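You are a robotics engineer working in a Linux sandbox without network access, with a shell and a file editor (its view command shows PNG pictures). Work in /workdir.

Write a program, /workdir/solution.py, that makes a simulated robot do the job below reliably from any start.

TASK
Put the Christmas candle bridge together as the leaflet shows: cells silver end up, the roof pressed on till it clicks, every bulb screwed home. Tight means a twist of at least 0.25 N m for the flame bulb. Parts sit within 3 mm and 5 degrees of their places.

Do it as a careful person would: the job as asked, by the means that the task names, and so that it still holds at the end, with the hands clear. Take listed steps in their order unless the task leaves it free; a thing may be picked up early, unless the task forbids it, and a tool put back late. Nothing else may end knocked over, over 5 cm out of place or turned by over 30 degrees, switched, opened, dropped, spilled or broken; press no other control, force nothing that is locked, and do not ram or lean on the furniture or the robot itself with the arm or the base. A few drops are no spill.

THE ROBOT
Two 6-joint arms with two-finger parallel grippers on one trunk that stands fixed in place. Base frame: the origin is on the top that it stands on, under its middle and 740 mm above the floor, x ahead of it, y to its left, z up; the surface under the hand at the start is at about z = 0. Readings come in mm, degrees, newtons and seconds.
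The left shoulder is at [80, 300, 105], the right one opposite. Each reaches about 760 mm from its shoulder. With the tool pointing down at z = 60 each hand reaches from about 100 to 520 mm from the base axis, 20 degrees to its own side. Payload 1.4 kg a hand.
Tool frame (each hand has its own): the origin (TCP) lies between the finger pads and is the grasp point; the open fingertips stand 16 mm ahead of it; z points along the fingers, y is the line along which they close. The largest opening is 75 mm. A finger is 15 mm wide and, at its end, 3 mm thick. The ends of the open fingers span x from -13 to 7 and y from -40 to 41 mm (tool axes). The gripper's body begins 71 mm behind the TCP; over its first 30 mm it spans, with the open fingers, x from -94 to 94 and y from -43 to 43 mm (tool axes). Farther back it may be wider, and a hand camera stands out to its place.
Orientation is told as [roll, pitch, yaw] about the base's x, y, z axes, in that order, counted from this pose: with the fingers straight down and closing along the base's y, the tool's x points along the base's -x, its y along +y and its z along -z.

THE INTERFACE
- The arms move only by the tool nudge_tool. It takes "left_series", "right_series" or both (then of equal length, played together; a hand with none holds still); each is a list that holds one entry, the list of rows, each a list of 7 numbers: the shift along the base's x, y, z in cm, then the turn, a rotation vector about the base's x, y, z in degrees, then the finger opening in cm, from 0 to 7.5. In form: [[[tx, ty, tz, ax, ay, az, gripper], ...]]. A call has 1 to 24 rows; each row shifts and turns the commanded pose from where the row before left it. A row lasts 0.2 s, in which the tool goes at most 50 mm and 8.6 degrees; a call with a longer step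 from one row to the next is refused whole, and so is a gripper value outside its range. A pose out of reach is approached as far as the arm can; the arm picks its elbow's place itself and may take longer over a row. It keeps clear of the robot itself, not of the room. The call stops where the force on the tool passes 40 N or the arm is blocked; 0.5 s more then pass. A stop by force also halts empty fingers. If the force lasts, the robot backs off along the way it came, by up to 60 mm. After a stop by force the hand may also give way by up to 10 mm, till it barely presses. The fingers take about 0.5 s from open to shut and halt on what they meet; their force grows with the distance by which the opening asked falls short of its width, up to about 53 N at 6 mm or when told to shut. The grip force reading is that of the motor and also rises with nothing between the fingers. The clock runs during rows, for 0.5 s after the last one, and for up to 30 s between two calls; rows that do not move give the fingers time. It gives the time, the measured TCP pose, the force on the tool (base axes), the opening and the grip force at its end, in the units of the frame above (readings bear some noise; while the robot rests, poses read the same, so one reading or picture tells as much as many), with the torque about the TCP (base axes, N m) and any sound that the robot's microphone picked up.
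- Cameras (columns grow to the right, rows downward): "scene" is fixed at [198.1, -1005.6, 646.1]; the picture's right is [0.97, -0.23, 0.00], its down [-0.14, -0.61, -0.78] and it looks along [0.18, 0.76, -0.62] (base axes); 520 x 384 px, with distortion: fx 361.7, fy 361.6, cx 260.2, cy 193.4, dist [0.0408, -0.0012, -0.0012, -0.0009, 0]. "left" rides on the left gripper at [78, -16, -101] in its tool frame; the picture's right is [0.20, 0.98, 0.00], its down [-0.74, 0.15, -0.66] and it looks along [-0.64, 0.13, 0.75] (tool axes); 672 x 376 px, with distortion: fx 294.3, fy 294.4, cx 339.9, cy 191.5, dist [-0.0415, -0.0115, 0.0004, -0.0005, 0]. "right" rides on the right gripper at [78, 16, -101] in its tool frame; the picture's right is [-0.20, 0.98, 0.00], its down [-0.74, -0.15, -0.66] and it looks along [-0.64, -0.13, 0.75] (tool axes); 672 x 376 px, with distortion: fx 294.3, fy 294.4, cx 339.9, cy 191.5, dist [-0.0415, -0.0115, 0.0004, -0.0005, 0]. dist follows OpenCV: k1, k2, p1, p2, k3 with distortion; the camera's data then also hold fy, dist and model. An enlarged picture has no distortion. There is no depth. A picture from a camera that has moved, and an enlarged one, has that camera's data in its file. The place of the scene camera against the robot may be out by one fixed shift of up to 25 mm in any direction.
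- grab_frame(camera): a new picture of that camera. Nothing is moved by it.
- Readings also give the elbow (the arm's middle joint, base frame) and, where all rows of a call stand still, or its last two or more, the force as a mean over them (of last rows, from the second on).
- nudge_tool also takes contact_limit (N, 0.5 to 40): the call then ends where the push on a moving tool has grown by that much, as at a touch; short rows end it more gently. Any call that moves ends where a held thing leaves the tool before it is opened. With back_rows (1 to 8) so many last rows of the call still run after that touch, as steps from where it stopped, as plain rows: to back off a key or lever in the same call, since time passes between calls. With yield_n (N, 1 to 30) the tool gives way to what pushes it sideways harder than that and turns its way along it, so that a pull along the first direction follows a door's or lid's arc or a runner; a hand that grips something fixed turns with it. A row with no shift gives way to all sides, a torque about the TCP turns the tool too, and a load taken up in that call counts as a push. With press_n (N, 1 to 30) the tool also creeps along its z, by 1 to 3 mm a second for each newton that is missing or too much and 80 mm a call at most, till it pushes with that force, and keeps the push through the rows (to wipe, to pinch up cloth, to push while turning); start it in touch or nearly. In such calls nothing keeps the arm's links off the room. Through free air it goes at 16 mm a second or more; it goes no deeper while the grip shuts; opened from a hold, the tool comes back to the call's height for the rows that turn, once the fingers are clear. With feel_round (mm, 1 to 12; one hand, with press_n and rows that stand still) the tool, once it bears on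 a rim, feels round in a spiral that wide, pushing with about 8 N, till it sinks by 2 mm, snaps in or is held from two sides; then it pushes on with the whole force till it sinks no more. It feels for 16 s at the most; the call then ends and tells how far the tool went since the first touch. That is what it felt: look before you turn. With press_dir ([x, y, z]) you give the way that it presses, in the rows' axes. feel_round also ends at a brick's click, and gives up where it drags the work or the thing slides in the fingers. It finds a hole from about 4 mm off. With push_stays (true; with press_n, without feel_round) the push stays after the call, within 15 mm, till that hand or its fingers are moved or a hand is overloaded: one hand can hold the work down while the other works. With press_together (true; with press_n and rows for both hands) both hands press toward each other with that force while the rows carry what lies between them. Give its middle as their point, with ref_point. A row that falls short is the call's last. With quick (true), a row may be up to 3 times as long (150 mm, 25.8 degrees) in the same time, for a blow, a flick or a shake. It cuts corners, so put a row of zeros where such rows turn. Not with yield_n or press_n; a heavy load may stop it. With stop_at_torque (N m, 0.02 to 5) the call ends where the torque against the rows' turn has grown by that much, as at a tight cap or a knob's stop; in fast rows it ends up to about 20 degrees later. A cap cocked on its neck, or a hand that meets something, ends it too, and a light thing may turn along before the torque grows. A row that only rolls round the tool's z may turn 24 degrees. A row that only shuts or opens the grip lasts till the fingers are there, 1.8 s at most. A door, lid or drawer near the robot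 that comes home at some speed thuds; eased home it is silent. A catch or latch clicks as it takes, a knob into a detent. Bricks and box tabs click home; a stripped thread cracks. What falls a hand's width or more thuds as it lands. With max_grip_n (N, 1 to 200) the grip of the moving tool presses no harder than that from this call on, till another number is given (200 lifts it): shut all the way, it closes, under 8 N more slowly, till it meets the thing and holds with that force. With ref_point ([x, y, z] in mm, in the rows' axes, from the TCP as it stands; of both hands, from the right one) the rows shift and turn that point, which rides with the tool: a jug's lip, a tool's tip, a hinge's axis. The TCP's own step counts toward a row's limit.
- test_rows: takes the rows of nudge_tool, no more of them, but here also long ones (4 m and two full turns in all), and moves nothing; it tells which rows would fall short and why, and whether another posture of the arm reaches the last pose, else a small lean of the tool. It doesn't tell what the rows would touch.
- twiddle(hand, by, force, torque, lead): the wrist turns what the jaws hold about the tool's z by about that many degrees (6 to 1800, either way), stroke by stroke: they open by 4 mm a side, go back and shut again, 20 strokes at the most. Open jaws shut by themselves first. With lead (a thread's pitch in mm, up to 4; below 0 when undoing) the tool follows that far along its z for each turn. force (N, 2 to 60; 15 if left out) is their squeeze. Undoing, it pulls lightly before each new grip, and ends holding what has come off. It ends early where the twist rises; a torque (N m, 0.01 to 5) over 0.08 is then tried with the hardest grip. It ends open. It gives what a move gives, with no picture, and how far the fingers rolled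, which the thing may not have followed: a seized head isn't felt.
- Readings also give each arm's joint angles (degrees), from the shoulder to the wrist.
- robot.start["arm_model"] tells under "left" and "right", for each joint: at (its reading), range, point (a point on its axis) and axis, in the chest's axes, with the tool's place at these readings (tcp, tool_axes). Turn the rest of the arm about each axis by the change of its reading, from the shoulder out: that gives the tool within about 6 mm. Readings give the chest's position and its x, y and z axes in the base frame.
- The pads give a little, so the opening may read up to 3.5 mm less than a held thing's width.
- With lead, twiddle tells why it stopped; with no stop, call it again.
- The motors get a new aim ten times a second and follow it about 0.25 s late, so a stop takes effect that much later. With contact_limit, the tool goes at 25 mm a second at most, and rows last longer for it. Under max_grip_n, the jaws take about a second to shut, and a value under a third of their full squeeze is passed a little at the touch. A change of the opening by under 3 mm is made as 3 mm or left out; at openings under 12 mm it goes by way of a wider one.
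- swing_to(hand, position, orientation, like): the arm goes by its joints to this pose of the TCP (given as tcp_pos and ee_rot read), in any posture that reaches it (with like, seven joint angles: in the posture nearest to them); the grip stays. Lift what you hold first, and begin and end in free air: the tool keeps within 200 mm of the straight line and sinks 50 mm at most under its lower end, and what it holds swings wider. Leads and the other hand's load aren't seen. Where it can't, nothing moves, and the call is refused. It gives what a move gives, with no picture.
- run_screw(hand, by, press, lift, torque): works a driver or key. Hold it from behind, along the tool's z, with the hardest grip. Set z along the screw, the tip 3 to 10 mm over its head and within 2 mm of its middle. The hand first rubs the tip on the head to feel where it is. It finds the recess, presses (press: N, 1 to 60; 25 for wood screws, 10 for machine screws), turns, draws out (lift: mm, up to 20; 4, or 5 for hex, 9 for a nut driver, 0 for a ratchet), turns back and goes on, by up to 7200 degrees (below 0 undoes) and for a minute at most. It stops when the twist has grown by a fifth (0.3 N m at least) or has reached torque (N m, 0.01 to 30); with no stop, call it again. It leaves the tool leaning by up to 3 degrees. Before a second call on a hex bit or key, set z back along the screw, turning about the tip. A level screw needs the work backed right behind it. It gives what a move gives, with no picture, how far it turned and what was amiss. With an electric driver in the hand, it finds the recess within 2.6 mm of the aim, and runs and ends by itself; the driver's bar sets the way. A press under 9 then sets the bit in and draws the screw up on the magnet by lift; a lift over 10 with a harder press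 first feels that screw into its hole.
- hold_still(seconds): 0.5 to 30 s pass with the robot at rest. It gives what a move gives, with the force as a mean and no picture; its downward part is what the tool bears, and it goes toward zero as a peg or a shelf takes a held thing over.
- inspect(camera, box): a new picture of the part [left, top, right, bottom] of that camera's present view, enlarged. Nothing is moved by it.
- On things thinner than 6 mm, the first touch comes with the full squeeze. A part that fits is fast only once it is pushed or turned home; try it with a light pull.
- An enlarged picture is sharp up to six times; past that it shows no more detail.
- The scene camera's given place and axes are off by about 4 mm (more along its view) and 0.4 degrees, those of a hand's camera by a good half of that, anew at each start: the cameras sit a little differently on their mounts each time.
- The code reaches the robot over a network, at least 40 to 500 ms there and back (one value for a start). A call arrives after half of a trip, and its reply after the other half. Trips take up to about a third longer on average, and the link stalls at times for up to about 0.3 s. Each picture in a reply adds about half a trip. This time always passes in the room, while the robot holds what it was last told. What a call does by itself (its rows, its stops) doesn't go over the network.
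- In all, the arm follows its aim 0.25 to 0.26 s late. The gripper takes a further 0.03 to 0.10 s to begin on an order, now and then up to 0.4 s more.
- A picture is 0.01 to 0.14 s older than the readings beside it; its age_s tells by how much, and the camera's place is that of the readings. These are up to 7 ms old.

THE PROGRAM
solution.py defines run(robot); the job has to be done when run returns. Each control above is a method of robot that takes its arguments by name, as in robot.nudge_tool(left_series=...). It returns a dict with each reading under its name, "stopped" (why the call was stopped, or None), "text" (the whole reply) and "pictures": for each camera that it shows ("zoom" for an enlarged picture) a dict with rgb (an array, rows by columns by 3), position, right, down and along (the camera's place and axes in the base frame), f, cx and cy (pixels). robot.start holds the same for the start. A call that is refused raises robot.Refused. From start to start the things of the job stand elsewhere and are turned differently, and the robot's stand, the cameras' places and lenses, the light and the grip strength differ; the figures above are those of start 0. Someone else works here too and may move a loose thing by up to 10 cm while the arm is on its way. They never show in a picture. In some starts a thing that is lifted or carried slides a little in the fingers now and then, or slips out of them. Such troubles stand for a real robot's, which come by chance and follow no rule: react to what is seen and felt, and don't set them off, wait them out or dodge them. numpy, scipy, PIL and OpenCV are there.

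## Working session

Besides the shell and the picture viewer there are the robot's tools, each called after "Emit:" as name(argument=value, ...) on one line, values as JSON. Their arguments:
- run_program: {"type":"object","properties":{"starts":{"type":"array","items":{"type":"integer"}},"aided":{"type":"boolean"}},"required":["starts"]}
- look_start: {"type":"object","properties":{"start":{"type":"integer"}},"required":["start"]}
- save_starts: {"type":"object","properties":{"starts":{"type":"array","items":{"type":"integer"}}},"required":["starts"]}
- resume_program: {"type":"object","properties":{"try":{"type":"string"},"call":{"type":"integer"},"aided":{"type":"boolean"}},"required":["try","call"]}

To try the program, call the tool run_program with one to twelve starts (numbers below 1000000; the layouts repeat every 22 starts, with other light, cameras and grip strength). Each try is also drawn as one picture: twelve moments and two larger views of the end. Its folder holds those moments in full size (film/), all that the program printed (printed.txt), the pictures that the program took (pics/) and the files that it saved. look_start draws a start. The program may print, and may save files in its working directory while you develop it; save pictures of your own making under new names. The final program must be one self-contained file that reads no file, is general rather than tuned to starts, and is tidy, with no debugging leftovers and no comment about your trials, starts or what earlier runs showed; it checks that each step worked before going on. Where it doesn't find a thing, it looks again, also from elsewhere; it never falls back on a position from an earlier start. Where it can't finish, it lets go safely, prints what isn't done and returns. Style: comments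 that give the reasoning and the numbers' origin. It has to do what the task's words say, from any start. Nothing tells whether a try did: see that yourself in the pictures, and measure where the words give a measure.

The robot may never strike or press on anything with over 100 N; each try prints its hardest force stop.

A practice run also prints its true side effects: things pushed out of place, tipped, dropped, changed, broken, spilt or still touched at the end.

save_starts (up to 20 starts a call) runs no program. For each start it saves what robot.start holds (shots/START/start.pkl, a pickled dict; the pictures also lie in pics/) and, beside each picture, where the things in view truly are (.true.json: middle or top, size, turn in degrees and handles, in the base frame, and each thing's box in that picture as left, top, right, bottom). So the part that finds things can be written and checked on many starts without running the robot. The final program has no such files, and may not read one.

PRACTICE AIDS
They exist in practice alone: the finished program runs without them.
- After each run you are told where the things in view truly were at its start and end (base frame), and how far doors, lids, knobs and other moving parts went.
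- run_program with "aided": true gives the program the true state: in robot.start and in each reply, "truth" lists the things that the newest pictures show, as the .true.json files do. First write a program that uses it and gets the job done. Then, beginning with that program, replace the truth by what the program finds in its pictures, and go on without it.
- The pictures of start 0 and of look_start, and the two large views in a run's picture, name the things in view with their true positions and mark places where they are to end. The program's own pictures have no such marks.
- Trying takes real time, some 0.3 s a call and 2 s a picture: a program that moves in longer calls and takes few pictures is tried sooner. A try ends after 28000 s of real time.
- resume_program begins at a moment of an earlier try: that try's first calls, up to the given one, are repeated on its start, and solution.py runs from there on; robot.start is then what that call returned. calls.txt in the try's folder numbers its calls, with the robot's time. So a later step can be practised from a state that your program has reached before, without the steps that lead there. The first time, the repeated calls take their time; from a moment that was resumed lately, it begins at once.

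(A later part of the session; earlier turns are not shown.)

View /workdir/runs/038_start110/film.png

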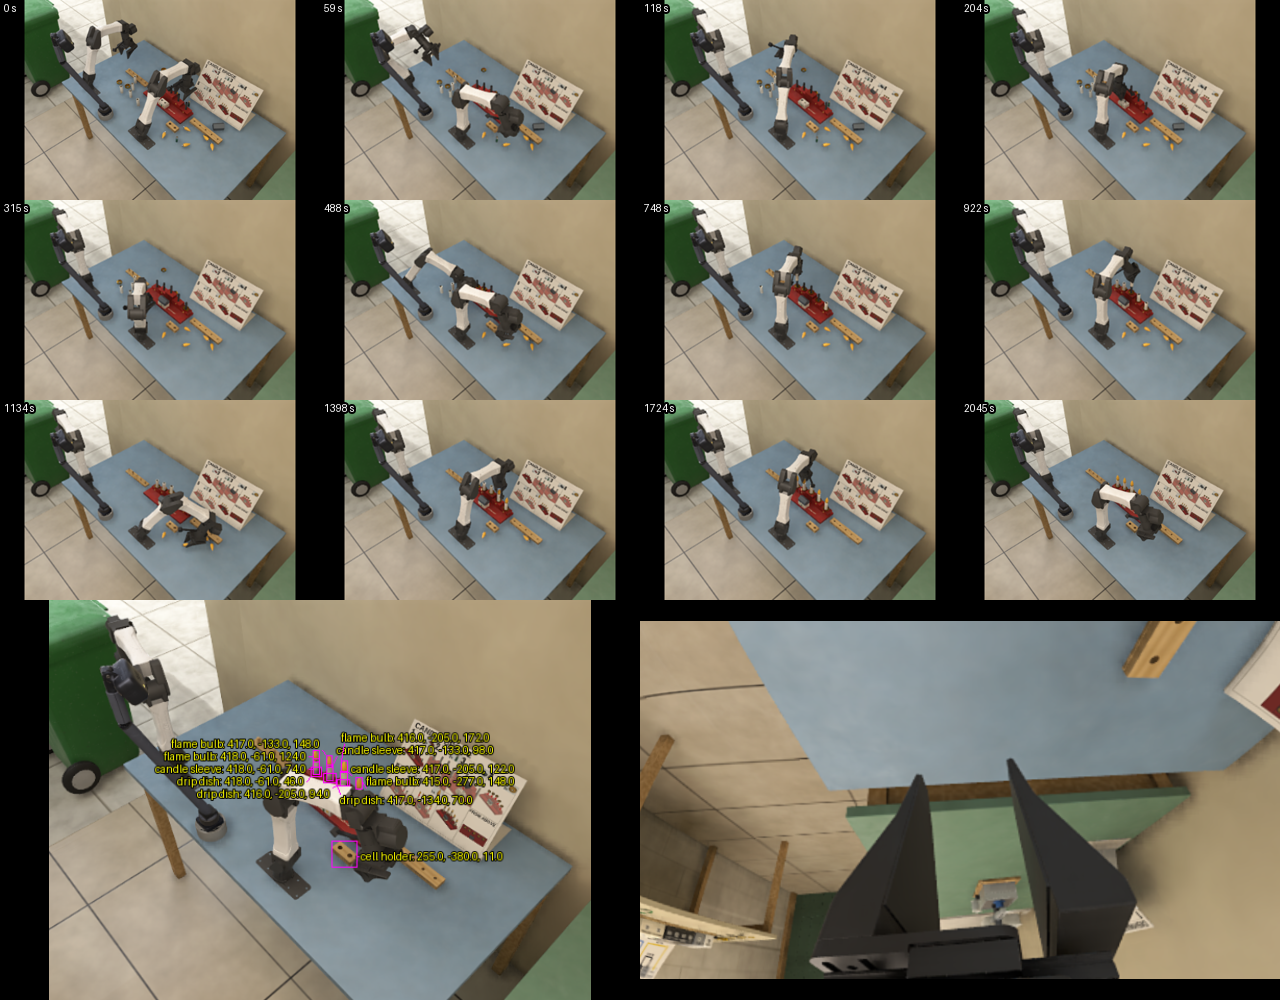

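```bash
cd /workdir && mkdir -p old/v038 && cp src/* old/v038/ && cp solution.py old/v038/solution_final.txt && ls runs/038_start110 && cat src/a_base.py src/c_things.py
```

```text
calls.txt
film
film.png
pics
printed.txt
solution.py
import contextlib
import copy
import functools
import math

import cv2
import numpy as np
from scipy.spatial import ConvexHull
from scipy.spatial.transform import Rotation

cv2.setNumThreads(1)
HANDS = ("left", "right")
EX, EY, EZ = np.eye(3)
DEG = math.pi / 180


# ---------------------------------------------------------------- geometry (mm, radians)

def rot(v):
    """The rotation matrix of a rotation vector, or a stack of them."""
    v = np.asarray(v, float)
    return cv2.Rodrigues(v)[0] if v.ndim == 1 else Rotation.from_rotvec(v).as_matrix()


def rotvec(R):
    """The rotation vector of R; written out because OpenCV rounds tiny turns to nothing."""
    v = np.array([R[2, 1] - R[1, 2], R[0, 2] - R[2, 0], R[1, 0] - R[0, 1]]) / 2
    s, c = np.linalg.norm(v), (np.trace(R) - 1) / 2
    if c < -0.9:
        return cv2.Rodrigues(np.ascontiguousarray(R))[0].ravel()
    return v * (math.atan2(s, c) / s if s > 1e-9 else 1.0)


def pose(p=(0, 0, 0), R=np.eye(3)):
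    """A 4 x 4 pose, or a stack of them."""
    p = np.asarray(p, float)
    T = np.zeros(np.broadcast_shapes(p.shape[:-1], R.shape[:-2]) + (4, 4))
    T[..., :3, :3], T[..., :3, 3], T[..., 3, 3] = R, p, 1.0
    return T


def inv(T):
    R = np.swapaxes(T[..., :3, :3], -1, -2)
    return pose(-(R @ T[..., :3, 3:])[..., 0], R)


def apply(T, X):
    """Points carried by a pose; a stack of poses gives a stack of point sets."""
    X = np.asarray(X, float) @ np.swapaxes(T[..., :3, :3], -1, -2)
    return X + (T[:3, 3] if T.ndim == 2 else T[..., None, :3, 3])


def unit(v):
    v = np.asarray(v, float)
    return v / np.maximum(np.linalg.norm(v, axis=-1, keepdims=True), 1e-12)


def norm(v):
    return float(np.linalg.norm(v))


def cross(a, b):
    return a[..., [1, 2, 0]] * b[..., [2, 0, 1]] - a[..., [2, 0, 1]] * b[..., [1, 2, 0]]


def angle(a, b):
    return math.atan2(norm(cross(a, b)), float(np.dot(a, b)))


def wrap(a):
    return (a + math.pi) % (2 * math.pi) - math.pi


def turn_between(a, b):
    """The smallest rotation that takes direction a to direction b."""
    n = cross(a, b)
    if norm(n) < 1e-9:
        n = cross(a, EX if abs(a[0]) < 0.9 else EY)
    return rot(unit(n) * angle(a, b))


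def shifted(T, d):
    return pose(T[..., :3, 3] + d, T[..., :3, :3])


def turned(T, v, about):
    """T turned by the rotation vector v about a point."""
    return pose(about, rot(v)) @ shifted(T, -np.asarray(about))


def moved(T, step):
    """T shifted by step[:3] and turned about its own origin by step[3:]."""
    return pose(T[:3, 3] + step[:3], rot(step[3:]) @ T[:3, :3])


def gap(A, B):
    """The step that leads from pose A to pose B."""
    return np.concatenate([B[:3, 3] - A[:3, 3], rotvec(B[:3, :3] @ A[:3, :3].T)])


def on_table(x, y, yaw=0.0):
    return pose((x, y, 0), rot(EZ * yaw))


def yaw_of(T):
    return math.atan2(T[1, 0], T[0, 0])


DOWN = np.diag([-1.0, 1.0, -1.0])


def tool_axes(heading, lean=0.0):
    """Tool axes: the hand's camera looks toward `heading`, and the fingers lean that way from straight down."""
    return rot(np.multiply.outer(heading, EZ)) @ rot(np.multiply.outer(lean, -EY)) @ DOWN


def read_pose(reply, hand):
    roll, pitch, yaw = np.radians(reply[hand + "_ee_rot"])
    return pose(reply[hand + "_tcp_pos"], rot(EZ * yaw) @ rot(EY * pitch) @ rot(EX * roll) @ DOWN)


# ---------------------------------------------------------------- kinematics

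class Chain:
    """One arm's kinematics. The link lengths are those of robot.start["arm_model"] folded back to zero angles.

    Its third joint never moves and is left out. All methods also take stacks."""
    SHOULDER, UPPER, FORE, WRIST, REACH, OFFSET = 20.0, 264.0, (-60.0, 245.0), 74.0, 166.3, 44.0

    def __init__(self, start, hand):
        model = start["arm_model"][hand]
        self.sign = 1.0 if hand == "right" else -1.0
        self.foot = np.array([*model["point"][0][:2], start["chest position"][2]]).round()
        self.limits = np.radians(np.delete(np.array(model["range"], float), 2, axis=0))

    def frames(self, q):
        """The tool's pose, and a point on and the direction of each joint's axis."""
        s, q = self.sign, np.asarray(q)[..., None]
        q1, q2, q3, q4, q5, q6 = (q[..., k, :] for k in range(6))
        out, n = np.cos(q1) * EX + s * np.sin(q1) * EY, np.cos(q1) * EY - s * np.sin(q1) * EX

        def tipped(a):
            return out * np.sin(a) + EZ * np.cos(a), out * np.cos(a) - EZ * np.sin(a)

        shoulder = self.foot + self.SHOULDER * out
        elbow = shoulder + self.UPPER * tipped(q2)[0]
        u, v = tipped(q2 + q3)
        wrist = elbow + self.FORE[1] * u + self.FORE[0] * v
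        u, v = tipped(q2 + q3 + q4)
        centre = wrist + self.WRIST * u
        z = u * np.sin(q5) + s * n * np.cos(q5)
        w = cross(z, v)
        x, y = v * np.cos(q6) + s * w * np.sin(q6), w * np.cos(q6) - s * v * np.sin(q6)
        return (pose(centre + self.REACH * z + self.OFFSET * x, np.stack([x, y, z], -1)),
                np.stack([self.foot + 0 * n, shoulder, elbow, wrist, centre, centre], -2),
                np.stack([s * EZ + 0 * n, n, n, n, s * v, s * z], -2))

    def forward(self, q):
        return self.frames(q)[0]

    def inverse(self, T, strict=False):
        """Joint angles with the elbow up, limits unchecked. Out of reach they are the nearest, or NaN if `strict`."""
        s = self.sign
        x, y, z = (T[..., :3, k] for k in range(3))
        centre = T[..., :3, 3] - self.REACH * z - self.OFFSET * x - self.foot
        q1 = np.arctan2(centre[..., 1], centre[..., 0])
        c, d = np.cos(q1), np.sin(q1)
        z_out, z_across = z[..., 0] * c + z[..., 1] * d, z[..., 1] * c - z[..., 0] * d
        pitch = np.arctan2(z_out, z[..., 2]) % (2 * math.pi)
        q5 = np.arctan2(np.hypot(z_out, z[..., 2]), s * z_across)
        r = np.hypot(centre[..., 0], centre[..., 1]) - self.WRIST * np.sin(pitch) - self.SHOULDER
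        h = centre[..., 2] - self.WRIST * np.cos(pitch)
        fore = math.hypot(*self.FORE)
        bend = (r * r + h * h - self.UPPER ** 2 - fore ** 2) / (2 * self.UPPER * fore)
        bend = np.arccos(np.where(strict & (np.abs(bend) > 1), np.nan, bend.clip(-1, 1)))
        q2 = np.arctan2(r, h) - np.arctan2(fore * np.sin(bend), self.UPPER + fore * np.cos(bend))
        q3 = bend - math.atan2(*self.FORE)
        v = np.stack([c * np.cos(pitch), d * np.cos(pitch), -np.sin(pitch)], -1)
        q6 = s * np.arctan2(-(y * v).sum(-1), (x * v).sum(-1))
        return np.stack([s * q1, q2, q3, wrap(pitch - q2 - q3), q5, q6], -1)


# ---------------------------------------------------------------- the things (sizes fitted to enlarged pictures, mm)

class Kind:
    """A kind of thing, with its origin in the middle of its foot and z up its axis.

    pieces are what it shows, close what it shows when enlarged, prisms what it takes up, and shade its colour class.
    Each rest is a way that it can lie on the table: a pose, and the turn about the upright after which it looks the
    same again (0: it is round)."""

    def __init__(self, name, count, shade, pieces, prisms, rests, close=None):
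        self.name, self.count, self.shade, self.pieces, self.prisms = name, count, shade, pieces, prisms
        self.rests, self.seats = rests, ()
        self.close = self.on_bridge = close or pieces
        self.body = [s for s in pieces if s.colour in (pieces[0].colour, "silver")]
        corners = np.vstack([s.corners for s in pieces])
        self.low, self.high = corners.min(0), corners.max(0)
        self.centre, self.radius = (self.low + self.high) / 2, norm(self.high - self.low) / 2
        rng, body = np.random.default_rng(0), pieces[0]
        self.face = np.prod(np.sort(np.ptp(body.corners, axis=0))[1:])
        a, b = body.corners[rng.integers(len(body.corners), size=(2, 48))]
        self.inside = body.centre + 0.85 * (a + rng.random((48, 1)) * (b - a) - body.centre)

    def balls_at(self, T):
        """Balls that fill it out when it is carried at the pose T."""
        size = self.high - self.low
        r = size.min() / 2
        counts = np.ceil((size - 2 * r) / r - 0.1).astype(int) + 1
        X = np.stack(np.meshgrid(*map(np.linspace, self.low + r, self.high - r, counts)), -1).reshape(-1, 3)
        if self.rests[0][1] == 0 and size[0] > size[2]:
            X = ring(size[0] / 2 - r, r, 12)
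        return np.c_[apply(T, X), np.full(len(X), r * 1.1)]


def lowest(kind, T):
    return min(apply(T, s.corners)[:, 2].min() for s in kind.pieces)


def lying(radius):
    return pose((0, 0, radius), rot(EY * math.pi / 2))


def holder(name, half, height, seats, more, prisms=()):
    lo, hi = (-half[0], -half[1], 0), (*half, height)
    kind = Kind(name, 1, "wood", [block(lo, hi, "wood", 1), *more], [slab(lo, hi), *prisms], [(pose(), math.pi)])
    kind.seats = seats
    return kind


# The bridge's axes: origin on the table under the middle post, x away from the cottage, y along the row.
STEPS = [np.array([0.0, 72.0 * k, 88.0 - 24.0 * abs(k)]) for k in range(-2, 3)]
POST, PLATE_TOP, EAVES, LIP = 66.0, 17.8, 45.4, 52.0
COTTAGE = np.array([-69.8, 0, 0])
CELL_HOLES = [COTTAGE + (0, y, LIP) for y in (-16, 16)]

RED_PARTS = [block((-97, -189, 1.1), (29, 189, PLATE_TOP), "red", 1.5)] + [
    block((-23.3, y - 35.4, 14), (23.3, y + 35.4, z), "red", 1.5) for _, y, z in STEPS]
WHITE_PARTS = [block(COTTAGE + (-20.8, -33.9, PLATE_TOP), COTTAGE + (20.8, 33.9, EAVES), "white"),
               block(COTTAGE + (-17.4, -30.2, EAVES), COTTAGE + (17.4, 30.2, LIP), "white")]
BRIDGE = Kind("bridge", 1, "red",
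              RED_PARTS + WHITE_PARTS + [lathe([(7, 0), (7, POST)], "dark", s) for s in STEPS]
              + [Rim(s + EZ * POST, 5.5, "dark") for s in STEPS] + [Rim(c, 7.6, "dark") for c in CELL_HOLES],
              [slab(s.corners.min(0), s.corners.max(0)) for s in RED_PARTS + WHITE_PARTS]
              + [rod(7, s, s + EZ * POST) for s in STEPS], [(pose(), 2 * math.pi)])

# From afar the sides of a cell's silver end only mirror their surroundings.
CELL_SHAFT, CELL_END = lathe([(6.9, 0), (6.9, 33.4)], "green"), [(6.9, 48.1), (6.4, 48.8)]
CELL = Kind("cell", 2, "cell", [CELL_SHAFT, lathe([(6.9, 33.4), (6.9, 47.6)]), lathe([(6.9, 47.6), *CELL_END], "silver")],
            [rod(7, (0, 0, 0), (0, 0, 50))], [(pose(), 0), (lying(7), 2 * math.pi)],
            [CELL_SHAFT, lathe([(6.9, 33.4), *CELL_END], "silver")])
ROOF = Kind("roof", 1, "dark",
            [Solid([(x, y, z) for x, z in ((-21.2, 0), (21.2, 0), (-21.2, 24.3), (21.2, 24.3), (0, 40.7))
                    for y in (-34.2, 34.2)], "slate")],
            [slab((-21.2, -34.2, 0), (21.2, 34.2, 29)), slab((-13, -34.2, 0), (13, 34.2, 41))], [(pose(), math.pi)])
DISH_WALL, DISH_MOUTH = [(16, 0), (20.85, 1.9), (20.9, 12)], Rim((0, 0, 12), 19.04, "any")
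DISH_RIMS = [Rim((0, 0, 12), 20.9, "yellow"), DISH_MOUTH, Rim((0, 0, 3), 7.78, "any", mouth=DISH_MOUTH)]
DISH = Kind("dish", 5, "warm", [lathe(DISH_WALL, "yellow")], [rod(21, (0, 0, 0), (0, 0, 12))], [(pose(), 0)],
            [lathe(DISH_WALL, "yellow"), *DISH_RIMS])
DISH.on_bridge = [lathe(DISH_WALL), *DISH_RIMS[:2]]  # there its wall mirrors the red
SLEEVE = Kind("sleeve", 5, "white",
              [lathe([(10.85, 0.4), (10.85, 61.6)], "white"), Rim((0, 0, 61.8), 7.7, "dark"), Rim((0, 0, 0.2), 7.7, "dark", -1)],
              [rod(11, (0, 0, 0), (0, 0, 62))], [(pose(), 0), (lying(11), math.pi)])
GLASS = lathe([(7.1, 9.6), (9.5, 13.8), (10.3, 20), (10.3, 27.7), (7.8, 37.6), (4.9, 45), (1.25, 54)], "yellow")
THREAD = [(2.8, 0.35), (4.26, 2), (4.26, 9.6)]
BULB = Kind("bulb", 5, "warm", [GLASS, lathe(THREAD)],
            [rod(4.5, (0, 0, 0), (0, 0, 54)), rod(10.4, (0, 0, 10), (0, 0, 33)), rod(8.5, (0, 0, 33), (0, 0, 44))],
            [(lying(10.3), 2 * math.pi)], [GLASS, lathe(THREAD, "silver")])
BULB.on_bridge = BULB.pieces
PARTS = (CELL, ROOF, DISH, SLEEVE, BULB)

ROW = 47.8 * np.arange(-2, 3)
HOLDERS = (holder("bulb strip", (22, 119), 17.8, [(BULB, (0, y, 9)) for y in ROW], [Rim((0, y, 17.8), 4.9, "dark") for y in ROW]),
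           holder("peg strip", (21.4, 119), 11.8, [(SLEEVE, (0, y, 12)) for y in ROW],
                  [lathe([(6.4, 11.8), (6.4, 33.1)], "wood", (0, y, 0)) for y in ROW], [rod(6.5, (0, y, 0), (0, y, 33.5)) for y in ROW]),
           holder("cell block", (19.9, 42), 22.1, [(CELL, (0, y, 5)) for y in (-21, 21)],
                  [Rim((0, y, 22.1), 7.7, "dark") for y in (-21, 21)]))
BULB_STRIP, PEG_STRIP = HOLDERS[:2]

# The leaflet stands like a tent; its origin is in the middle of the front edge. Sizes include 8 mm to spare.
LEAFLET = Kind("leaflet", 1, "white", [Solid([(x, y, z) for x, z in ((-8, 0), (148, 273), (160, 273), (260, 0))
                                             for y in (-221, 221)])],
               [(pose((0, 0, 0), rot(EY * 30 * DEG)) @ T, half, r) for T, half, r in [slab((-7, -221, -10), (60, 221, 312))]]
               + [slab((120, -221, 0), (260, 221, 200))], [(pose(), 2 * math.pi)])
TABLE = np.array([(-470, -690), (350, 690)])  # in the bridge's axes; a wall stands behind its far edge

# A finger's sections: z, the x of its two edges, and the y of its two faces counted from the pad.
FINGER = np.array([(16, 6.5, -5.6, -0.1, 2.9), (-10.1, 7, -27.3, 0.5, 6.8), (-53.9, 8, -55.3, 2.8, 24), (-70, 8.4, -72, 2, 24)])
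LINK = Kind("stretch of an arm", 0, None, [lathe([(30, -42), (46, -15), (46, 15), (30, 42)])], [], [])
CARRIAGE = [block((-94, -46, -100), (16, 46, -66))]


def fingers(opening):
    pieces = []
    for side in (-1, 1):
        cuts = [[(x, side * (opening / 2 + y), z) for x in (near, far) for y in (inner, outer)]
                for z, near, far, inner, outer in FINGER]
        pieces += [Solid(cuts[0] + cuts[1], "dark"), Solid(cuts[1] + cuts[2] + cuts[3], "dark")]
    return pieces
```

```bash
cd /workdir && ls old runs | tail -30 && cat src/i_plan.py
```

```text
030_start0
031_start44
031_start45
031_start50
031_start55
031_start56
031_start61
032_start0
033_start68
033_start69
033_start73
033_start83
033_start84
034_start70
034_start71
034_start74
034_start90
035_start75
035_start76
035_start80
035_start81
035_start96
036_start57
036_start82
036_start85
036_start87
037_start57
038_start110
038_start133
038_start156


# ---------------------------------------------------------------- choosing how to take a part, and where to bring it

class Hold:
    """The ways to take a kind of part across one width, as poses of the tool in the part's axes.

    Each row brings a point of the pads to the part's axis, `height` above its foot; each column is that row on the part
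    turned so that it looks the same. `liked` is the lean against the axis at which the hand's camera sees both the
    part's foot and where it goes; a hold without one only serves to move the part on the table."""

    def __init__(self, width, height, rows, force, liked=None, turns=36, cost=0.0):
        self.width, self.point, self.force, self.liked, self.cost = width, height * EZ, force, liked, cost
        self.grips = np.array([pose(self.point, R) @ pose(-np.array(pad, float)) for R, pad in rows])
        self.turns = pose(R=rot(np.outer(np.arange(turns) * 2 * math.pi / turns, EZ)))

    def tools(self, T, grips=None):
        """The tool's poses for the part at T, or at each of a stack of poses."""
        return T[..., None, None, :, :] @ self.turns @ (self.grips if grips is None else grips)[:, None]

    def awkwardness(self, grips):
        if self.liked is None:
            return np.full(len(grips), np.inf)
        over = np.arctan2(-grips[:, 2, 0], -grips[:, 2, 2]) / DEG - self.liked
        return np.minimum((over / 25) ** 2, 5) + np.clip((over - 20) / 3, 0, 10)  # leaning more, it loses sight of the bridge


def from_above(pad, side=0.0):
    return [(tool_axes(side * DEG, lean * DEG), pad) for lean in np.arange(-30, 51, 5.0)]


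def round_about(radius):
    """Rows at all leans, each as deep as lets the fingertip's corners stay 3.2 mm above the table that the part lies on."""
    rows = []
    for lean in np.arange(-140, 141, 5.0):
        lying_lean = abs(abs(lean) - 90) * DEG * (abs(lean) >= 40)
        beyond = (radius - 3.2 - 6 * math.sin(lying_lean)) / math.cos(lying_lean)
        rows.append((tool_axes(0.0, lean * DEG), (0.5, 0, 16 - max(beyond, 3))))
    return rows


END_TO_END = [(rot(EX * side * math.pi / 2) @ rot(EZ * askew * DEG), (x, 0, 12)) for side in (-1, 1)
              for x, askew in ((-3.5, 0), (0, 0), (4, 0), (0, -8), (0, 8))]
# A bulb that lies against something leaves a gap beside its tip; the hand may come off centre, to fit a finger in there.
BY_THE_TIP = [(R, (x, y, z)) for R, (x, _, z) in round_about(10.3) if abs(R[2, 2]) < 0.75 for y in (-3.5, 0, 3.5)]
HOLDS = {CELL: [Hold(14, 43, round_about(7), 25, 15), Hold(50, 25, END_TO_END, 10, turns=72, cost=3)],
         ROOF: [Hold(42.4, 16, from_above((0, 0, 8), 90), 30, 0, turns=2), Hold(68.4, 19, from_above((0, 0, 8)), 30, 15, turns=2, cost=3)],
         DISH: [Hold(41.8, 9, from_above((1, 0, 12.5)), 20, 15)],
         SLEEVE: [Hold(21.6, 45, round_about(10.8), 25, 35), Hold(21.6, 58, from_above((0.5, 0, 13)), 25, 30, cost=2),
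                  Hold(61.5, 31, END_TO_END, 10, turns=72, cost=3)],
         BULB: [Hold(20.6, 24, round_about(10.3), 20, 50), Hold(54, 27, END_TO_END, 8, turns=72, cost=3),
                Hold(15, 43, BY_THE_TIP, 10, cost=3)]}
SCREWING = Hold(20.6, 24, [(tool_axes(0.0, lean * DEG), (0.5, 0, 9)) for lean in np.arange(0, 46, 5.0)], 34)
RISE = 35.0  # the hand comes straight down from this high, and leaves so


class Goal:
    """A part's place in the bridge's axes; `depth` is how far it slides onto or into its seat."""

    def __init__(self, name, kind, at, depth):
        self.name, self.kind, self.place, self.depth = name, kind, pose(at), depth
        self.rise = max(depth + 10, RISE)


# In the leaflet's order; the low posts come before the high ones, so that the hand never reaches past a taller candle.
GOALS = ([Goal(f"cell {k + 1}", CELL, hole - 33.8 * EZ, 33.8) for k, hole in enumerate(CELL_HOLES)]
         + [Goal("the roof", ROOF, COTTAGE + (LIP - 5.8) * EZ, 5.8)]
         + [Goal(f"{kind.name} {k + 1}", kind, STEPS[k] + z * EZ, depth)
            for kind, z, depth in ((DISH, 0, POST), (SLEEVE, 3, POST - 3), (BULB, POST - 9, 9)) for k in (0, 4, 1, 3, 2)])


class Planner(Crew):
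    """Weighs holds and ways by one cost: 0 is easy, about 10 is barely possible."""
    DETOUR = 3.0  # what it costs to put a part down and take it again

    def __init__(self, robot):
        super().__init__(robot)
        self.mishaps = []  # the tool's poses at which taking a part has failed
        self.dead_ends = 0  # how often no way was found to a part for the present goal

    def margin(self):
        """The least room round the hand. Where there is no other way it may brush a thing: its model is on the large side."""
        return 0.8 - 0.9 * self.dead_ends

    def effort(self, hand, tools, rise, opening, room=None):
        """The cost of bringing the tool straight down to each of these poses, from joints near their ends and from tight spots."""
        cost = np.full(tools.shape[:-2], np.inf)
        slant = np.abs(tools[..., 2, 1])
        which = np.nonzero((slant < 0.36) & (tools[..., 2, 2] < 0.3))
        Q = hand.solve(shifted(tools[which], np.linspace(0, rise, 3)[:, None, None] * EZ))
        leeway = hand.leeway(Q).min(0) / DEG
        ok = leeway > 2.5
        which, Q = tuple(i[ok] for i in which), Q[:, ok]
        cost[which] = (np.maximum(14 - leeway[ok], 0) / 6) ** 2 + (slant[which] / 0.12) ** 2
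        if ok.any():
            checked = Q if room else Q[:1]
            clear = (room or Room(hand, [])).clearances(checked.reshape(-1, 6), hand_balls(hand.sign, opening))
            clear = clear.reshape(len(checked), ok.sum(), -1).min(0)
            tight = np.maximum(np.r_[np.full(clear.shape[1] - 1, 9.0), 3.0] - clear, 0)
            cost[which] += np.where(clear.min(1) > self.margin(), ((tight / 4.5) ** 2).sum(1), np.inf)
        return cost

    def fitting(self, hand, hold, goal, grips=None):
        """The cost of fitting the part with each hold, and the tool's poses at the end of it."""
        grips = hold.grips if grips is None else grips
        tools = hold.tools(self.bridge.T @ goal.place, grips)
        return self.effort(hand, tools, goal.rise, hold.width + 8, self.room(hand)) + hold.awkwardness(grips)[:, None], tools

    def poses_of(self, thing, hold, skew=0.0):
        """The poses that a loose part may be taken to have, with its x axis down if it lies.

        With a skew, they are turned on the table: closing fingers turn a light part until it lies along them."""
        T, kind = thing.T, thing.kind
        if kind is not ROOF and T[2, 2] < 0.995:
            T = T @ pose(R=rot(EZ * math.atan2(-T[2, 1], -T[2, 0])))
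        T = shifted(T, -min(lowest(kind, T), 0) * EZ)
        poses = [T]
        if kind is SLEEVE and T[2, 2] < 0.5:
            poses.append(turned(T, T[:3, 0] * math.pi, apply(T, kind.centre)))
        if skew:
            poses = [turned(T, EZ * skew * side, apply(T, hold.point)) for T in poses for side in (-1, 1)
                     if hold.liked is not None and (kind is ROOF or T[2, 2] < 0.5)]
        return np.array(poses).reshape(-1, 4, 4)

    def blockers(self, thing):
        """The loose parts that lie on this one or lean over it."""
        balls = thing.kind.balls_at(thing.T)
        X = balls[:, :3] + np.array([10, 20, 35])[:, None, None] * EZ
        middle = apply(thing.T, thing.kind.centre)
        return [t for kind in PARTS for t in self.loose(kind) if t is not thing and apply(t.T, kind.centre)[2] > middle[2] + 3
                and Obstacles([(t.T @ T, half, r) for T, half, r in kind.prisms]).distances(X, balls[:, 3]).min() < -2.5]

    def free_poses(self, kind, rests, count=90):
        """Ways for a part to lie on bare table in one of these rests, 45 mm from everything else."""
        X = self.grid[np.min([np.linalg.norm(self.grid - hand.foot, axis=1) for hand in self.hands], 0) < 480]
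        X = X[(np.abs(apply(inv(self.site), X)[:, :2] - TABLE.mean(0)) < np.ptp(TABLE, axis=0) / 2 - 70).all(1)]
        free = self.room(self.hands[0]).distances(X[:, None], np.zeros(1), 90).min(1)
        X, free = X[free > 45], free[free > 45]
        # Where both arms reach, a part can change hands; such spots are few, so they are drawn more often.
        odds = (free / 90) ** 2 * (1 + 12 * (np.max([np.linalg.norm(X - hand.foot, axis=1) for hand in self.hands], 0) < 520))
        poses = []
        for x, y, _ in self.rng.choice(X, count, p=odds / odds.sum()):
            rest = rests[self.rng.integers(len(rests))]
            poses.append(on_table(x, y, self.rng.uniform(0, 2 * math.pi)) @ shifted(rest, -apply(rest, kind.centre) * (1, 1, 0)))
        return np.array(poses)

    def way_stations(self, goal, keep=10):
        """Free poses on the table from which the goal can be served at once, and what that costs."""
        poses = self.free_poses(goal.kind, [rest for rest, _ in goal.kind.rests])
        fittings = [(hand, hold, self.fitting(hand, hold, goal)[0].min(1) + hold.cost) for hand in self.hands for hold in HOLDS[goal.kind]]

        def onward(poses, checked):
            costs = [np.full(len(poses), np.inf)]
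            for hand, hold, fitting in fittings:
                rows = fitting < fitting.min() + 4
                if rows.any():
                    tools = hold.tools(poses, hold.grips[rows])[:, :, ::1 + 2 * (goal.kind is DISH)]
                    effort = self.effort(hand, tools, RISE, hold.width + 12, self.room(hand) if checked else None)
                    costs.append((effort.min(2) + fitting[rows]).min(1))
            return np.min(costs, 0)

        rough = onward(poses, False)
        poses = poses[rough < min(rough.min() + 3, 30)][:3 * keep]
        return poses, onward(poses, True)

    def laying(self, hand, hold, stations, grips):
        """The cost of going on by way of each station with each hold, and the tool's poses there."""
        poses, onward = stations
        tools = hold.tools(poses, grips)
        effort = self.effort(hand, shifted(tools, 2.5 * EZ), RISE, hold.width + 10, self.room(hand))  # it may drop the last bit
        return effort + onward[:, None, None] + self.DETOUR, tools

    def takings(self, things, afterwards, skew=0.0):
        """The best way to take one of the things: (cost, hand, thing, hold, the part's pose and the tool's in the thing's axes).

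        afterwards(hand, hold, rows) gives the cost of going on with each of these rows of the hold."""
        best = (np.inf,)
        for hand in self.hands:
            for hold in HOLDS[things[0].kind]:
                found = []
                for thing in things:
                    poses = self.poses_of(thing, hold, skew)
                    tools = hold.tools(poses)
                    opening = min(hold.width + 12 + 25 * skew, 75)
                    found.append((thing, poses, tools, self.effort(hand, tools, RISE, opening, self.room(hand, [thing]))))
                rows = np.any([np.isfinite(effort).any((0, 2)) for *_, effort in found], 0)
                later = np.full(len(rows), np.inf)
                if rows.any():
                    later[rows] = afterwards(hand, hold, rows)
                for thing, poses, tools, effort in found:
                    cost = effort + later[:, None] + hold.cost + (skew / (12 * DEG)) ** 2 + 0.3 * (hand in self.parked)
                    cost += thing.failures
                    for T in self.mishaps:  # so that what failed is tried another way, some 25 degrees or 15 mm off
                        cost += 3 * np.exp(-(((tools - T)[..., :3, :] / (0.6, 0.6, 0.6, 15)) ** 2).sum((-1, -2)))
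                    if cost.size and cost.min() < best[0]:
                        k = np.unravel_index(cost.argmin(), cost.shape)
                        best = (cost[k], hand, thing, hold, inv(thing.T) @ poses[k[0]], inv(thing.T) @ tools[k])
        return best

    def choose(self, things, goal, at_once=True):
        """The best way to take one of the things for this goal, at once or by way of the table; and the stations weighed."""
        best, stations = (np.inf,), None
        if at_once:
            best = self.takings(things, lambda hand, hold, rows: self.fitting(hand, hold, goal, hold.grips[rows])[0].min(1))
        for skew in np.radians([0, 12, 22, 32]):
            if best[0] < self.DETOUR + 2 + (skew / (12 * DEG)) ** 2:
                break
            stations = stations or self.way_stations(goal)
            other = self.takings(things, lambda hand, hold, rows: self.laying(hand, hold, stations, hold.grips[rows])[0]
                                 .min((0, 2), initial=np.inf), skew)
            best = min(best, other, key=lambda plan: plan[0])
        return best, stations

    def strokes(self, bulb, rise):
        """How to turn a bulb that stands in its socket: the hand, the row of SCREWING, its first column and the stroke's angle.

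        Over the higher posts the fingers cannot point straight down, so the leaning hand goes round the bulb."""
        best = (np.inf,)
        for hand in self.hands:
            effort = worst = self.effort(hand, SCREWING.tools(self.where(bulb)), rise, SCREWING.width + 10, self.room(hand, [bulb]))
            for count in range(1, 16):
                worst = np.maximum(worst, np.roll(effort, count, 1))
                cost = 0.5 * worst + 40 / count + 0.3 * np.arange(len(effort))[:, None] + (hand in self.parked)
                cost += bulb.failures * self.rng.random(cost.shape)
                if cost.min() < best[0]:
                    best = (cost.min(), hand, *np.unravel_index(cost.argmin(), cost.shape), count * 10 * DEG)
        if len(best) == 1:
            raise Trouble("neither hand can turn the bulb")
        return best[1:]
```

```bash
cd /workdir && cat src/j_hand.py src/e_room.py
```

```text
# ---------------------------------------------------------------- taking a part and putting it down

def in_axes(cov, R):
    """The covariance of a pose, told in axes in which its present axes are R."""
    B = np.kron(np.eye(2), R)
    return B @ cov @ B.T


def sliding(thing, shift, turn, across=0.35):
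    """The covariance of a held part's pose after it has slid and turned along the pads by about so much, and less across."""
    arm = -thing.grip[:3, :3] @ thing.hold.point
    turns = np.array([EX * across, EY, EZ * across]) * turn * DEG
    if thing.kind is not ROOF:
        turns = turns - np.outer(turns @ thing.grip[:3, 2], thing.grip[:3, 2])
    steps = np.vstack([np.c_[np.diag([shift, across * shift, shift]), np.zeros((3, 3))], np.c_[cross(turns, arm), turns]])
    return steps.T @ steps + spread(0.01, 0.01)


class Handler(Planner):
    """Takes parts, watches them in the hand, and lets them go."""
    SHORT = 7.0  # a long move dips by some millimetres before it ends, so it stops this far above anything that it could catch on

    def straight(self, hand, *goals):
        """Move the tool along straight lines through these poses."""
        Q = np.vstack([hand.line(a, b) for a, b in zip((hand.tool(), *goals), goals)])
        if hand.leeway(Q).min() < min(hand.leeway(hand.q), 0):
            raise Trouble("the way is out of reach")
        self.parked.discard(hand)
        stop = hand.follow(Q, 30)
        if stop:
            raise Trouble(f"the {hand.hand} hand was stopped: {stop}")

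    def lift(self, hand, height=RISE):
        """Go straight up by this much; from where a joint is at its end, the shoulder alone does the rest."""
        goal = shifted(hand.tool(), height * EZ)
        Q = hand.line(hand.tool(), goal, 3)
        Q = np.vstack([hand.q, Q[np.cumprod(hand.leeway(Q) > min(hand.leeway(hand.q), 0.7 * DEG)) > 0]])
        T = hand.tool(Q[-1])
        hand.follow(np.vstack([Q, Q[-1] + hand.swing(T, goal[2, 3] - T[2, 3])[0]]), 30)

    def close_up(self, hand, thing):
        return self.enlarged(hand, apply(self.where(thing), thing.kind.centre), thing.kind.radius + 6)

    def peer(self, hand, thing):
        """Look closely at a loose thing. True if it is there."""
        pic = self.close_up(hand, thing)
        found = self.track(hand, pic, thing)
        if not found and thing.kind is BULB:  # from afar its two ends are easily taken for each other
            self.admit(hand, pic, [(BULB, turned(thing.T, EZ * math.pi, apply(thing.T, 26 * EZ)))], [thing])
        return bool(found)

    def holds(self, hand, hold):
        """Whether the fingers stand as far apart as on a part; the pads give by up to 3.5 mm."""
        return -5 < hand.reading("finger_gap") - hold.width < 3

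    def without_bridge(self, pic):
        """The picture with the edges of the bridge and its parts struck out, lest a held part's edges be fitted to them."""
        view = copy.copy(pic)
        view.covered = pic.covered.copy()
        radius = max(2, round(0.6 * pic.scale(pic.T[:3, 3] + 150 * pic.T[:3, 2])))
        for thing in [self.bridge, *self.placed()]:
            for u, v in edge_points(pic, thing.kind.on_bridge, self.where(thing), self.others(pic, thing), radius)[1]:
                cv2.circle(view.covered, (round(u), round(v)), radius, 1, -1)
        return view

    def watch(self, hand, pic):
        """Fit the part in the hand; it is taken to have slid only if the picture bears that out clearly. True if it was found."""
        thing, tool, pic = hand.load, hand.tool(), self.without_bridge(pic)
        best, across = None, 0.04 if thing.kind in (CELL, SLEEVE) else 0.35  # a straight wall stays flat on the pads
        # The two edges of a rim are easily taken for each other, so the fit is also begun again from tipped poses.
        for shift, turn, tip, enough in ((0.15, 0.4, 0, 1), (2.5, 6, 0, 1), (6, 16, 0, 0.8), (2.5, 6, 4, 0.9), (2.5, 6, -4, 0.9)):
            if best is None or best[0].share < enough:
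                S = in_axes(thing.grip_doubt + sliding(thing, shift, turn, across if shift > 1 else 0.35), tool[:3, :3])
                if tip:
                    near = apply(best[0].T, thing.kind.centre) + tool[:3, 0] * thing.hold.width / 2
                    fit = self.fit(pic, thing, S, turned(best[0].T, tool[:3, 1] * tip * DEG, near), widest=5)
                else:
                    fit = self.fit(pic, thing, S)
                if best is None or fit.share > best[0].share + 0.08 and fit.hits > best[0].hits + 5:
                    best = fit, S
        fit, S = best
        if fit.hits < 12 or fit.share < 0.55:
            return False
        thing.grip = inv(tool) @ fit.T
        thing.grip_doubt = in_axes(np.linalg.inv(np.linalg.inv(S) + fit.info), tool[:3, :3].T)
        return True

    def check_load(self, hand):
        if hand.reading("finger_gap") < 3:
            raise Trouble(f"the {hand.load.kind.name} has left the fingers")

    def take(self, hand, thing, hold, part, tool):
        """Pick a thing up; `part` and `tool` are the poses, in its axes, that it and the tool have once the fingers are shut."""
        self.use(hand)
        skew = angle(part[:3, 2] * np.sign(part[2, 2]), EZ) if thing.kind is not ROOF else abs(yaw_of(part))
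        hand.opening = min(hold.width + 12 + 25 * skew, 75)
        before = thing.T
        self.mishaps.append(before @ tool)  # until it has worked
        self.go(hand, hand.solve(shifted(before @ tool, RISE * EZ)))
        seen = thing in self.look(hand)
        seen = thing in self.things and (self.peer(hand, thing) or seen)
        if not seen or thing not in self.things or norm(gap(before, thing.T)[:3]) > 8:
            raise Trouble(f"the {thing.kind.name} is not where it was")
        above, near, around = (shifted(thing.T @ tool, z * EZ) for z in (RISE, self.SHORT, 1))
        if not self.room(hand, [thing]).clearance(hand.line(above, around), hand.balls()).min() > self.margin() - 1.1:
            raise Trouble(f"the way down to the {thing.kind.name} is not free")
        try:
            self.straight(hand, above, near)
            self.peer(hand, thing)
            hand.settle(thing.T @ tool, 1.2)
        except Trouble:
            # Beside its own feet the robot may refuse the last millimetres; the pads may reach the part all the same.
            miss = gap(hand.tool(), thing.T @ tool)
            if not (hand.barred and norm(miss[:2]) < 5 and abs(miss[2]) < 13):
                raise
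        hand.set_opening(0, hold.force)
        if not self.holds(hand, hold):
            self.belief.loosen(thing, 0.02 * first_doubt(thing.kind, thing.T))
            raise Trouble(f"the fingers did not close on the {thing.kind.name}")
        grip = inv(hand.tool()) @ thing.T @ part
        # The pads bring the part to their middle and turn it until it lies along them.
        point = apply(grip, hold.point)
        if hold.liked is not None:
            line = grip[:3, :3] @ (inv(part) @ tool)[:3, 1] if thing.kind is ROOF else EY - grip[:3, 2] * grip[1, 2]
            grip = turned(grip, rotvec(turn_between(unit(line), EY)), point)
        self.belief.remove(thing)
        thing.holder, thing.hold, thing.grip, hand.load = hand, hold, shifted(grip, -point[1] * EY), thing
        thing.grip_doubt = sliding(thing, 1.0, 3)
        self.lift(hand)
        self.check_load(hand)
        if not self.watch(hand, self.close_up(hand, thing)):
            raise Trouble(f"the {thing.kind.name} does not sit in the fingers as it should")
        self.mishaps.pop()

    def set_free(self, thing, T, shift, turn):
        """The thing is loose again, at about T."""
        if thing.holder:
            thing.holder.load = None
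        thing.T, thing.holder, thing.place, thing.misses = T, None, None, 0
        self.belief.add(thing, spread(shift, (turn, turn, turn if thing.kind is ROOF else 0.01), T[:3, :3]))

    def lay(self, hand, tool):
        """Put the part down on the table, where the tool has about this pose."""
        thing = hand.load
        self.go(hand, hand.solve(shifted(tool, RISE * EZ)))
        self.check_load(hand)
        self.look(hand)
        margin = self.SHORT if self.watch(hand, self.close_up(hand, thing)) else 20
        balls = thing.kind.balls_at(tool @ thing.grip)
        if self.room(hand).distances(balls[None, :, :3], balls[:, 3]).min() < 5:
            raise Trouble("the spot is no longer free")
        balls = hand_balls(hand.sign, thing.hold.width)
        low = min(lowest(thing.kind, tool @ thing.grip), (apply(tool, balls[:, :3])[:, 2] - balls[:, 3]).min())
        self.straight(hand, shifted(tool, (margin - low) * EZ))
        hand.press(3, int(margin))
        hand.set_opening(min(hand.reading("finger_gap") + 11, 75))
        self.set_free(thing, self.where(thing), 2.5, 4)
        self.lift(hand)
        self.look(hand)

    def put_aside(self, hand):
        """Put the part down on any free spot: in one of its rests if the hand can do that, else tilted as it is."""
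        thing = hand.load
        T = self.where(thing)
        for drop in (0, 0, 5, 10, 20):
            poses = self.free_poses(thing.kind, [rest for rest, _ in thing.kind.rests] + [shifted(T, -lowest(thing.kind, T) * EZ)])
            tilted = np.min([np.abs(poses[:, 2, 2] - rest[2, 2]) for rest, _ in thing.kind.rests], 0) > 1e-6
            far = np.linalg.norm(poses[:, :3, 3] - T[:3, 3], axis=1) / 300
            cost, tools = self.laying(hand, thing.hold, (shifted(poses, drop * EZ), far + 8 * tilted), inv(thing.grip)[None])
            if cost.min() < np.inf:
                return self.lay(hand, tools[np.unravel_index(cost.argmin(), cost.shape)])
        raise Trouble(f"there is no spot for the {thing.kind.name}")


# ---------------------------------------------------------------- keeping clear

def balls_between(a, b, radius, count):
    return np.c_[np.linspace(a, b, count), np.full(count, radius)]


def hand_balls(sign, opening):
    """The gripper as balls (x, y, z, radius) in the tool's axes; small and close at the tips, where room is tight."""
    balls = []
    for z, count in ((14.5, 3), (8, 3), (1, 4), (-6, 5), (-13, 5), (-22, 5), (-33, 4), (-45, 4), (-58, 4)):
        r = np.interp(-z, -FINGER[:, 0], FINGER[:, 4]) / 2
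        far = max(-7 - 0.8 * (16 - z), -30) - 1.42 * max(-13 - z, 0)
        for y in (opening / 2 + r, -opening / 2 - r):
            balls.append(balls_between((7 - r, y, z), (far + r, y, z), r, count))
    for x in (-78, -52, -26, -2):
        balls.append(balls_between((x, -30, -85), (x, 30, -85), 15, 4))
    balls.append(balls_between((-44, 0, -112), (-44, 0, -166), 38, 3))
    balls.append(balls_between((5, 6 * sign, -115), (66, 14 * sign, -112), 10, 4))
    balls.append([(84, 16 * sign, -108, 18)])
    return np.vstack(balls)


def arm_balls(points, axes):
    """Upper arm, forearm and wrist as balls; the forearm leaves the elbow 60 mm to one side."""
    _, shoulder, elbow, wrist, centre, _ = np.moveaxis(points, -2, 0)
    along, across = unit(wrist - elbow), cross(unit(wrist - elbow), axes[..., 2, :])
    bend = elbow + 14.3 * along + 58.3 * across
    spans = ((shoulder, elbow, (0.5, 0.67, 0.83, 1)), (bend, wrist, (0, 0.17, 0.33, 0.5, 0.67, 0.83, 1)), (wrist, centre, (0.5,)),
             (centre, centre + 45 * cross(unit(centre - wrist), axes[..., 3, :]), (1,)))
    X = np.stack([a + s * (b - a) for a, b, shares in spans for s in shares], -2)
    return X, np.array([44.0, 44, 44, 52, 48] + [40] * 8)


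class Obstacles:
    """Prisms with rounded edges, each given as (T, half sizes, radius)."""

    def __init__(self, prisms):
        self.prisms = []
        for T, half, radius in prisms:
            extent = np.abs(T[:3, :3]) @ (half + (radius, radius, 0))
            self.prisms.append((inv(T), half, radius, T[:3, 3] - extent, T[:3, 3] + extent))

    def distances(self, X, radii, far=30.0):
        """For each set of balls in the stack X, how far it is from each prism, counted up to `far`."""
        sets, radii = len(X), np.tile(radii, len(X))
        X = X.reshape(-1, 3)
        found = np.full((sets, len(self.prisms)), far)
        low, high = X.T - radii - far, X.T + radii + far
        all_low, all_high = low.min(1), high.max(1)
        for k, (M, half, radius, lo, hi) in enumerate(self.prisms):
            if (all_low > hi).any() or (all_high < lo).any():
                continue
            near = np.flatnonzero((low[2] < hi[2]) & (low[0] < hi[0]) & (high[0] > lo[0]) & (low[1] < hi[1]) & (high[1] > lo[1]))
            out = np.abs(apply(M, X[near])) - half
            side, end = np.hypot(np.maximum(out[:, 0], 0), np.maximum(out[:, 1], 0)) - radius, out[:, 2]
            d = np.full(len(X), far)
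            d[near] = np.hypot(np.maximum(side, 0), np.maximum(end, 0)) + np.minimum(np.maximum(side, end), 0) - radii[near]
            found[:, k] = d.reshape(sets, -1).min(1)
        return found


class Room(Obstacles):
    """What one arm has to keep clear of. Its hand also stays above the height `floor`."""
    # The robot refuses to bring a hand, as its readings have it, into this space round the arms' feet, or so near to its own
    # shoulder; both mapped with test_rows.
    SHOULDER_GUARD = 53.0
    GUARDED = Obstacles([(pose((60, y, 0)), np.array(half), radius) for y in (-300, 300)
                         for half, radius in (((3, 71, 60), 42.0), ((0, 0, 142), 56.0))])

    def __init__(self, arm, prisms, floor=0.0):
        super().__init__(prisms)
        self.arm, self.floor = arm, floor

    def clearances(self, Q, balls):
        """For each posture, how far the arm and the balls on its tool are from each prism, from the robot, and last from the floor.

        What is far from the fingertips is less exactly known and modelled, so it is counted up to 5 mm larger."""
        eye, points, axes = self.arm.links(Q)
        X = apply(eye @ self.arm.tcp, balls[:, :3])
        radii = balls[:, 3] + np.clip((-balls[:, 2] - 20) / 15, 0, 5)
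        links, thick = arm_balls(points, axes)
        own = np.linalg.norm(X[:, ::4, None] - links[:, None, :4], axis=-1) - radii[::4, None] - thick[:4] - 24
        read = apply(self.arm.forward(Q), balls[:, :3])
        guarded = np.minimum(self.GUARDED.distances(read, radii).min(1),
                             (np.linalg.norm(read - self.arm.frames(Q)[1][:, 1:2], axis=-1) - radii).min(1) - self.SHOULDER_GUARD)
        return np.c_[self.distances(np.concatenate([X, links], 1), np.r_[radii, thick]), own.min((1, 2)), guarded,
                     (links[..., 2] - thick).min(1), (X[..., 2] - radii).min(1) - self.floor]

    def clearance(self, Q, balls):
        return self.clearances(Q, balls).min(1) if len(Q) else np.zeros(0)


LEVERS = np.array([450.0, 450, 350, 260, 210, 130])  # about how far the hand's outermost part goes for a radian


def length(dq):
    return np.linalg.norm(dq * LEVERS, axis=-1)


def find_route(room, start, goal, balls, rng, margin=14.0):
    """Corners of a free way in joint space, or None. Two trees grow toward each other, then corners are cut."""
    ends = np.array([start, goal])
    tight = room.clearances(ends, balls) - 1  # what is close at either end may be left or neared along a slope

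    def free_share(a, b):
        count = int(length(b - a) / 9) + 2
        Q = np.linspace(a, b, count)
        need = np.minimum((tight + 0.12 * length(Q[:, None] - ends)[..., None]).min(1), margin)
        hit = np.flatnonzero((room.clearances(Q, balls) < need).any(1))
        return 1.0 if len(hit) == 0 else max(hit[0] - 2, 0) / count

    def grow(tree, toward, most):
        k = int(np.argmin(length(np.array([q for q, _ in tree]) - toward)))
        a = tree[k][0]
        b = a + (toward - a) * min(1.0, most / max(length(toward - a), 1e-6))
        share = free_share(a, b)
        if share > 0:
            tree.append((a + share * (b - a), k))
        return share

    def branch(tree):
        k, way = len(tree) - 1, []
        while k is not None:
            way.append(tree[k][0])
            k = tree[k][1]
        return way

    if free_share(start, goal) == 1:
        return [start, goal]
    trees, limits = ([(start, None)], [(goal, None)]), room.arm.limits + np.radians([4, -4])
    for turn in range(700):
        mine, other = trees[turn % 2], trees[1 - turn % 2]
        # Samples lie between the ends, with the arm drawn back and up, and spread wider as the search goes on.
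        sample = start + rng.random(6) * (goal - start) - rng.random() * np.radians([0, 30, 10, 0, 0, 0])
        sample = np.clip(sample + rng.normal(size=6) * (0.15 + turn / 400), *limits.T)
        if grow(mine, sample, 250) > 0 and grow(other, mine[-1][0], 9e3) == 1:
            break
    else:
        return None
    way = branch(trees[0])[::-1] + branch(trees[1])[1:]
    for _ in range(25):
        i, j = np.sort(rng.choice(len(way) - 1, 2))
        a, b = (way[k] + rng.random() * (way[k + 1] - way[k]) for k in (i, j))
        if i < j and free_share(a, b) == 1:
            way = way[:i + 1] + [a, b] + way[j + 1:]
    corners, i = [start], 0
    while i < len(way) - 1:
        i = next(j for j in range(len(way) - 1, i, -1) if j == i + 1 or free_share(way[i], way[j]) == 1)
        corners.append(way[i])
    return corners
```

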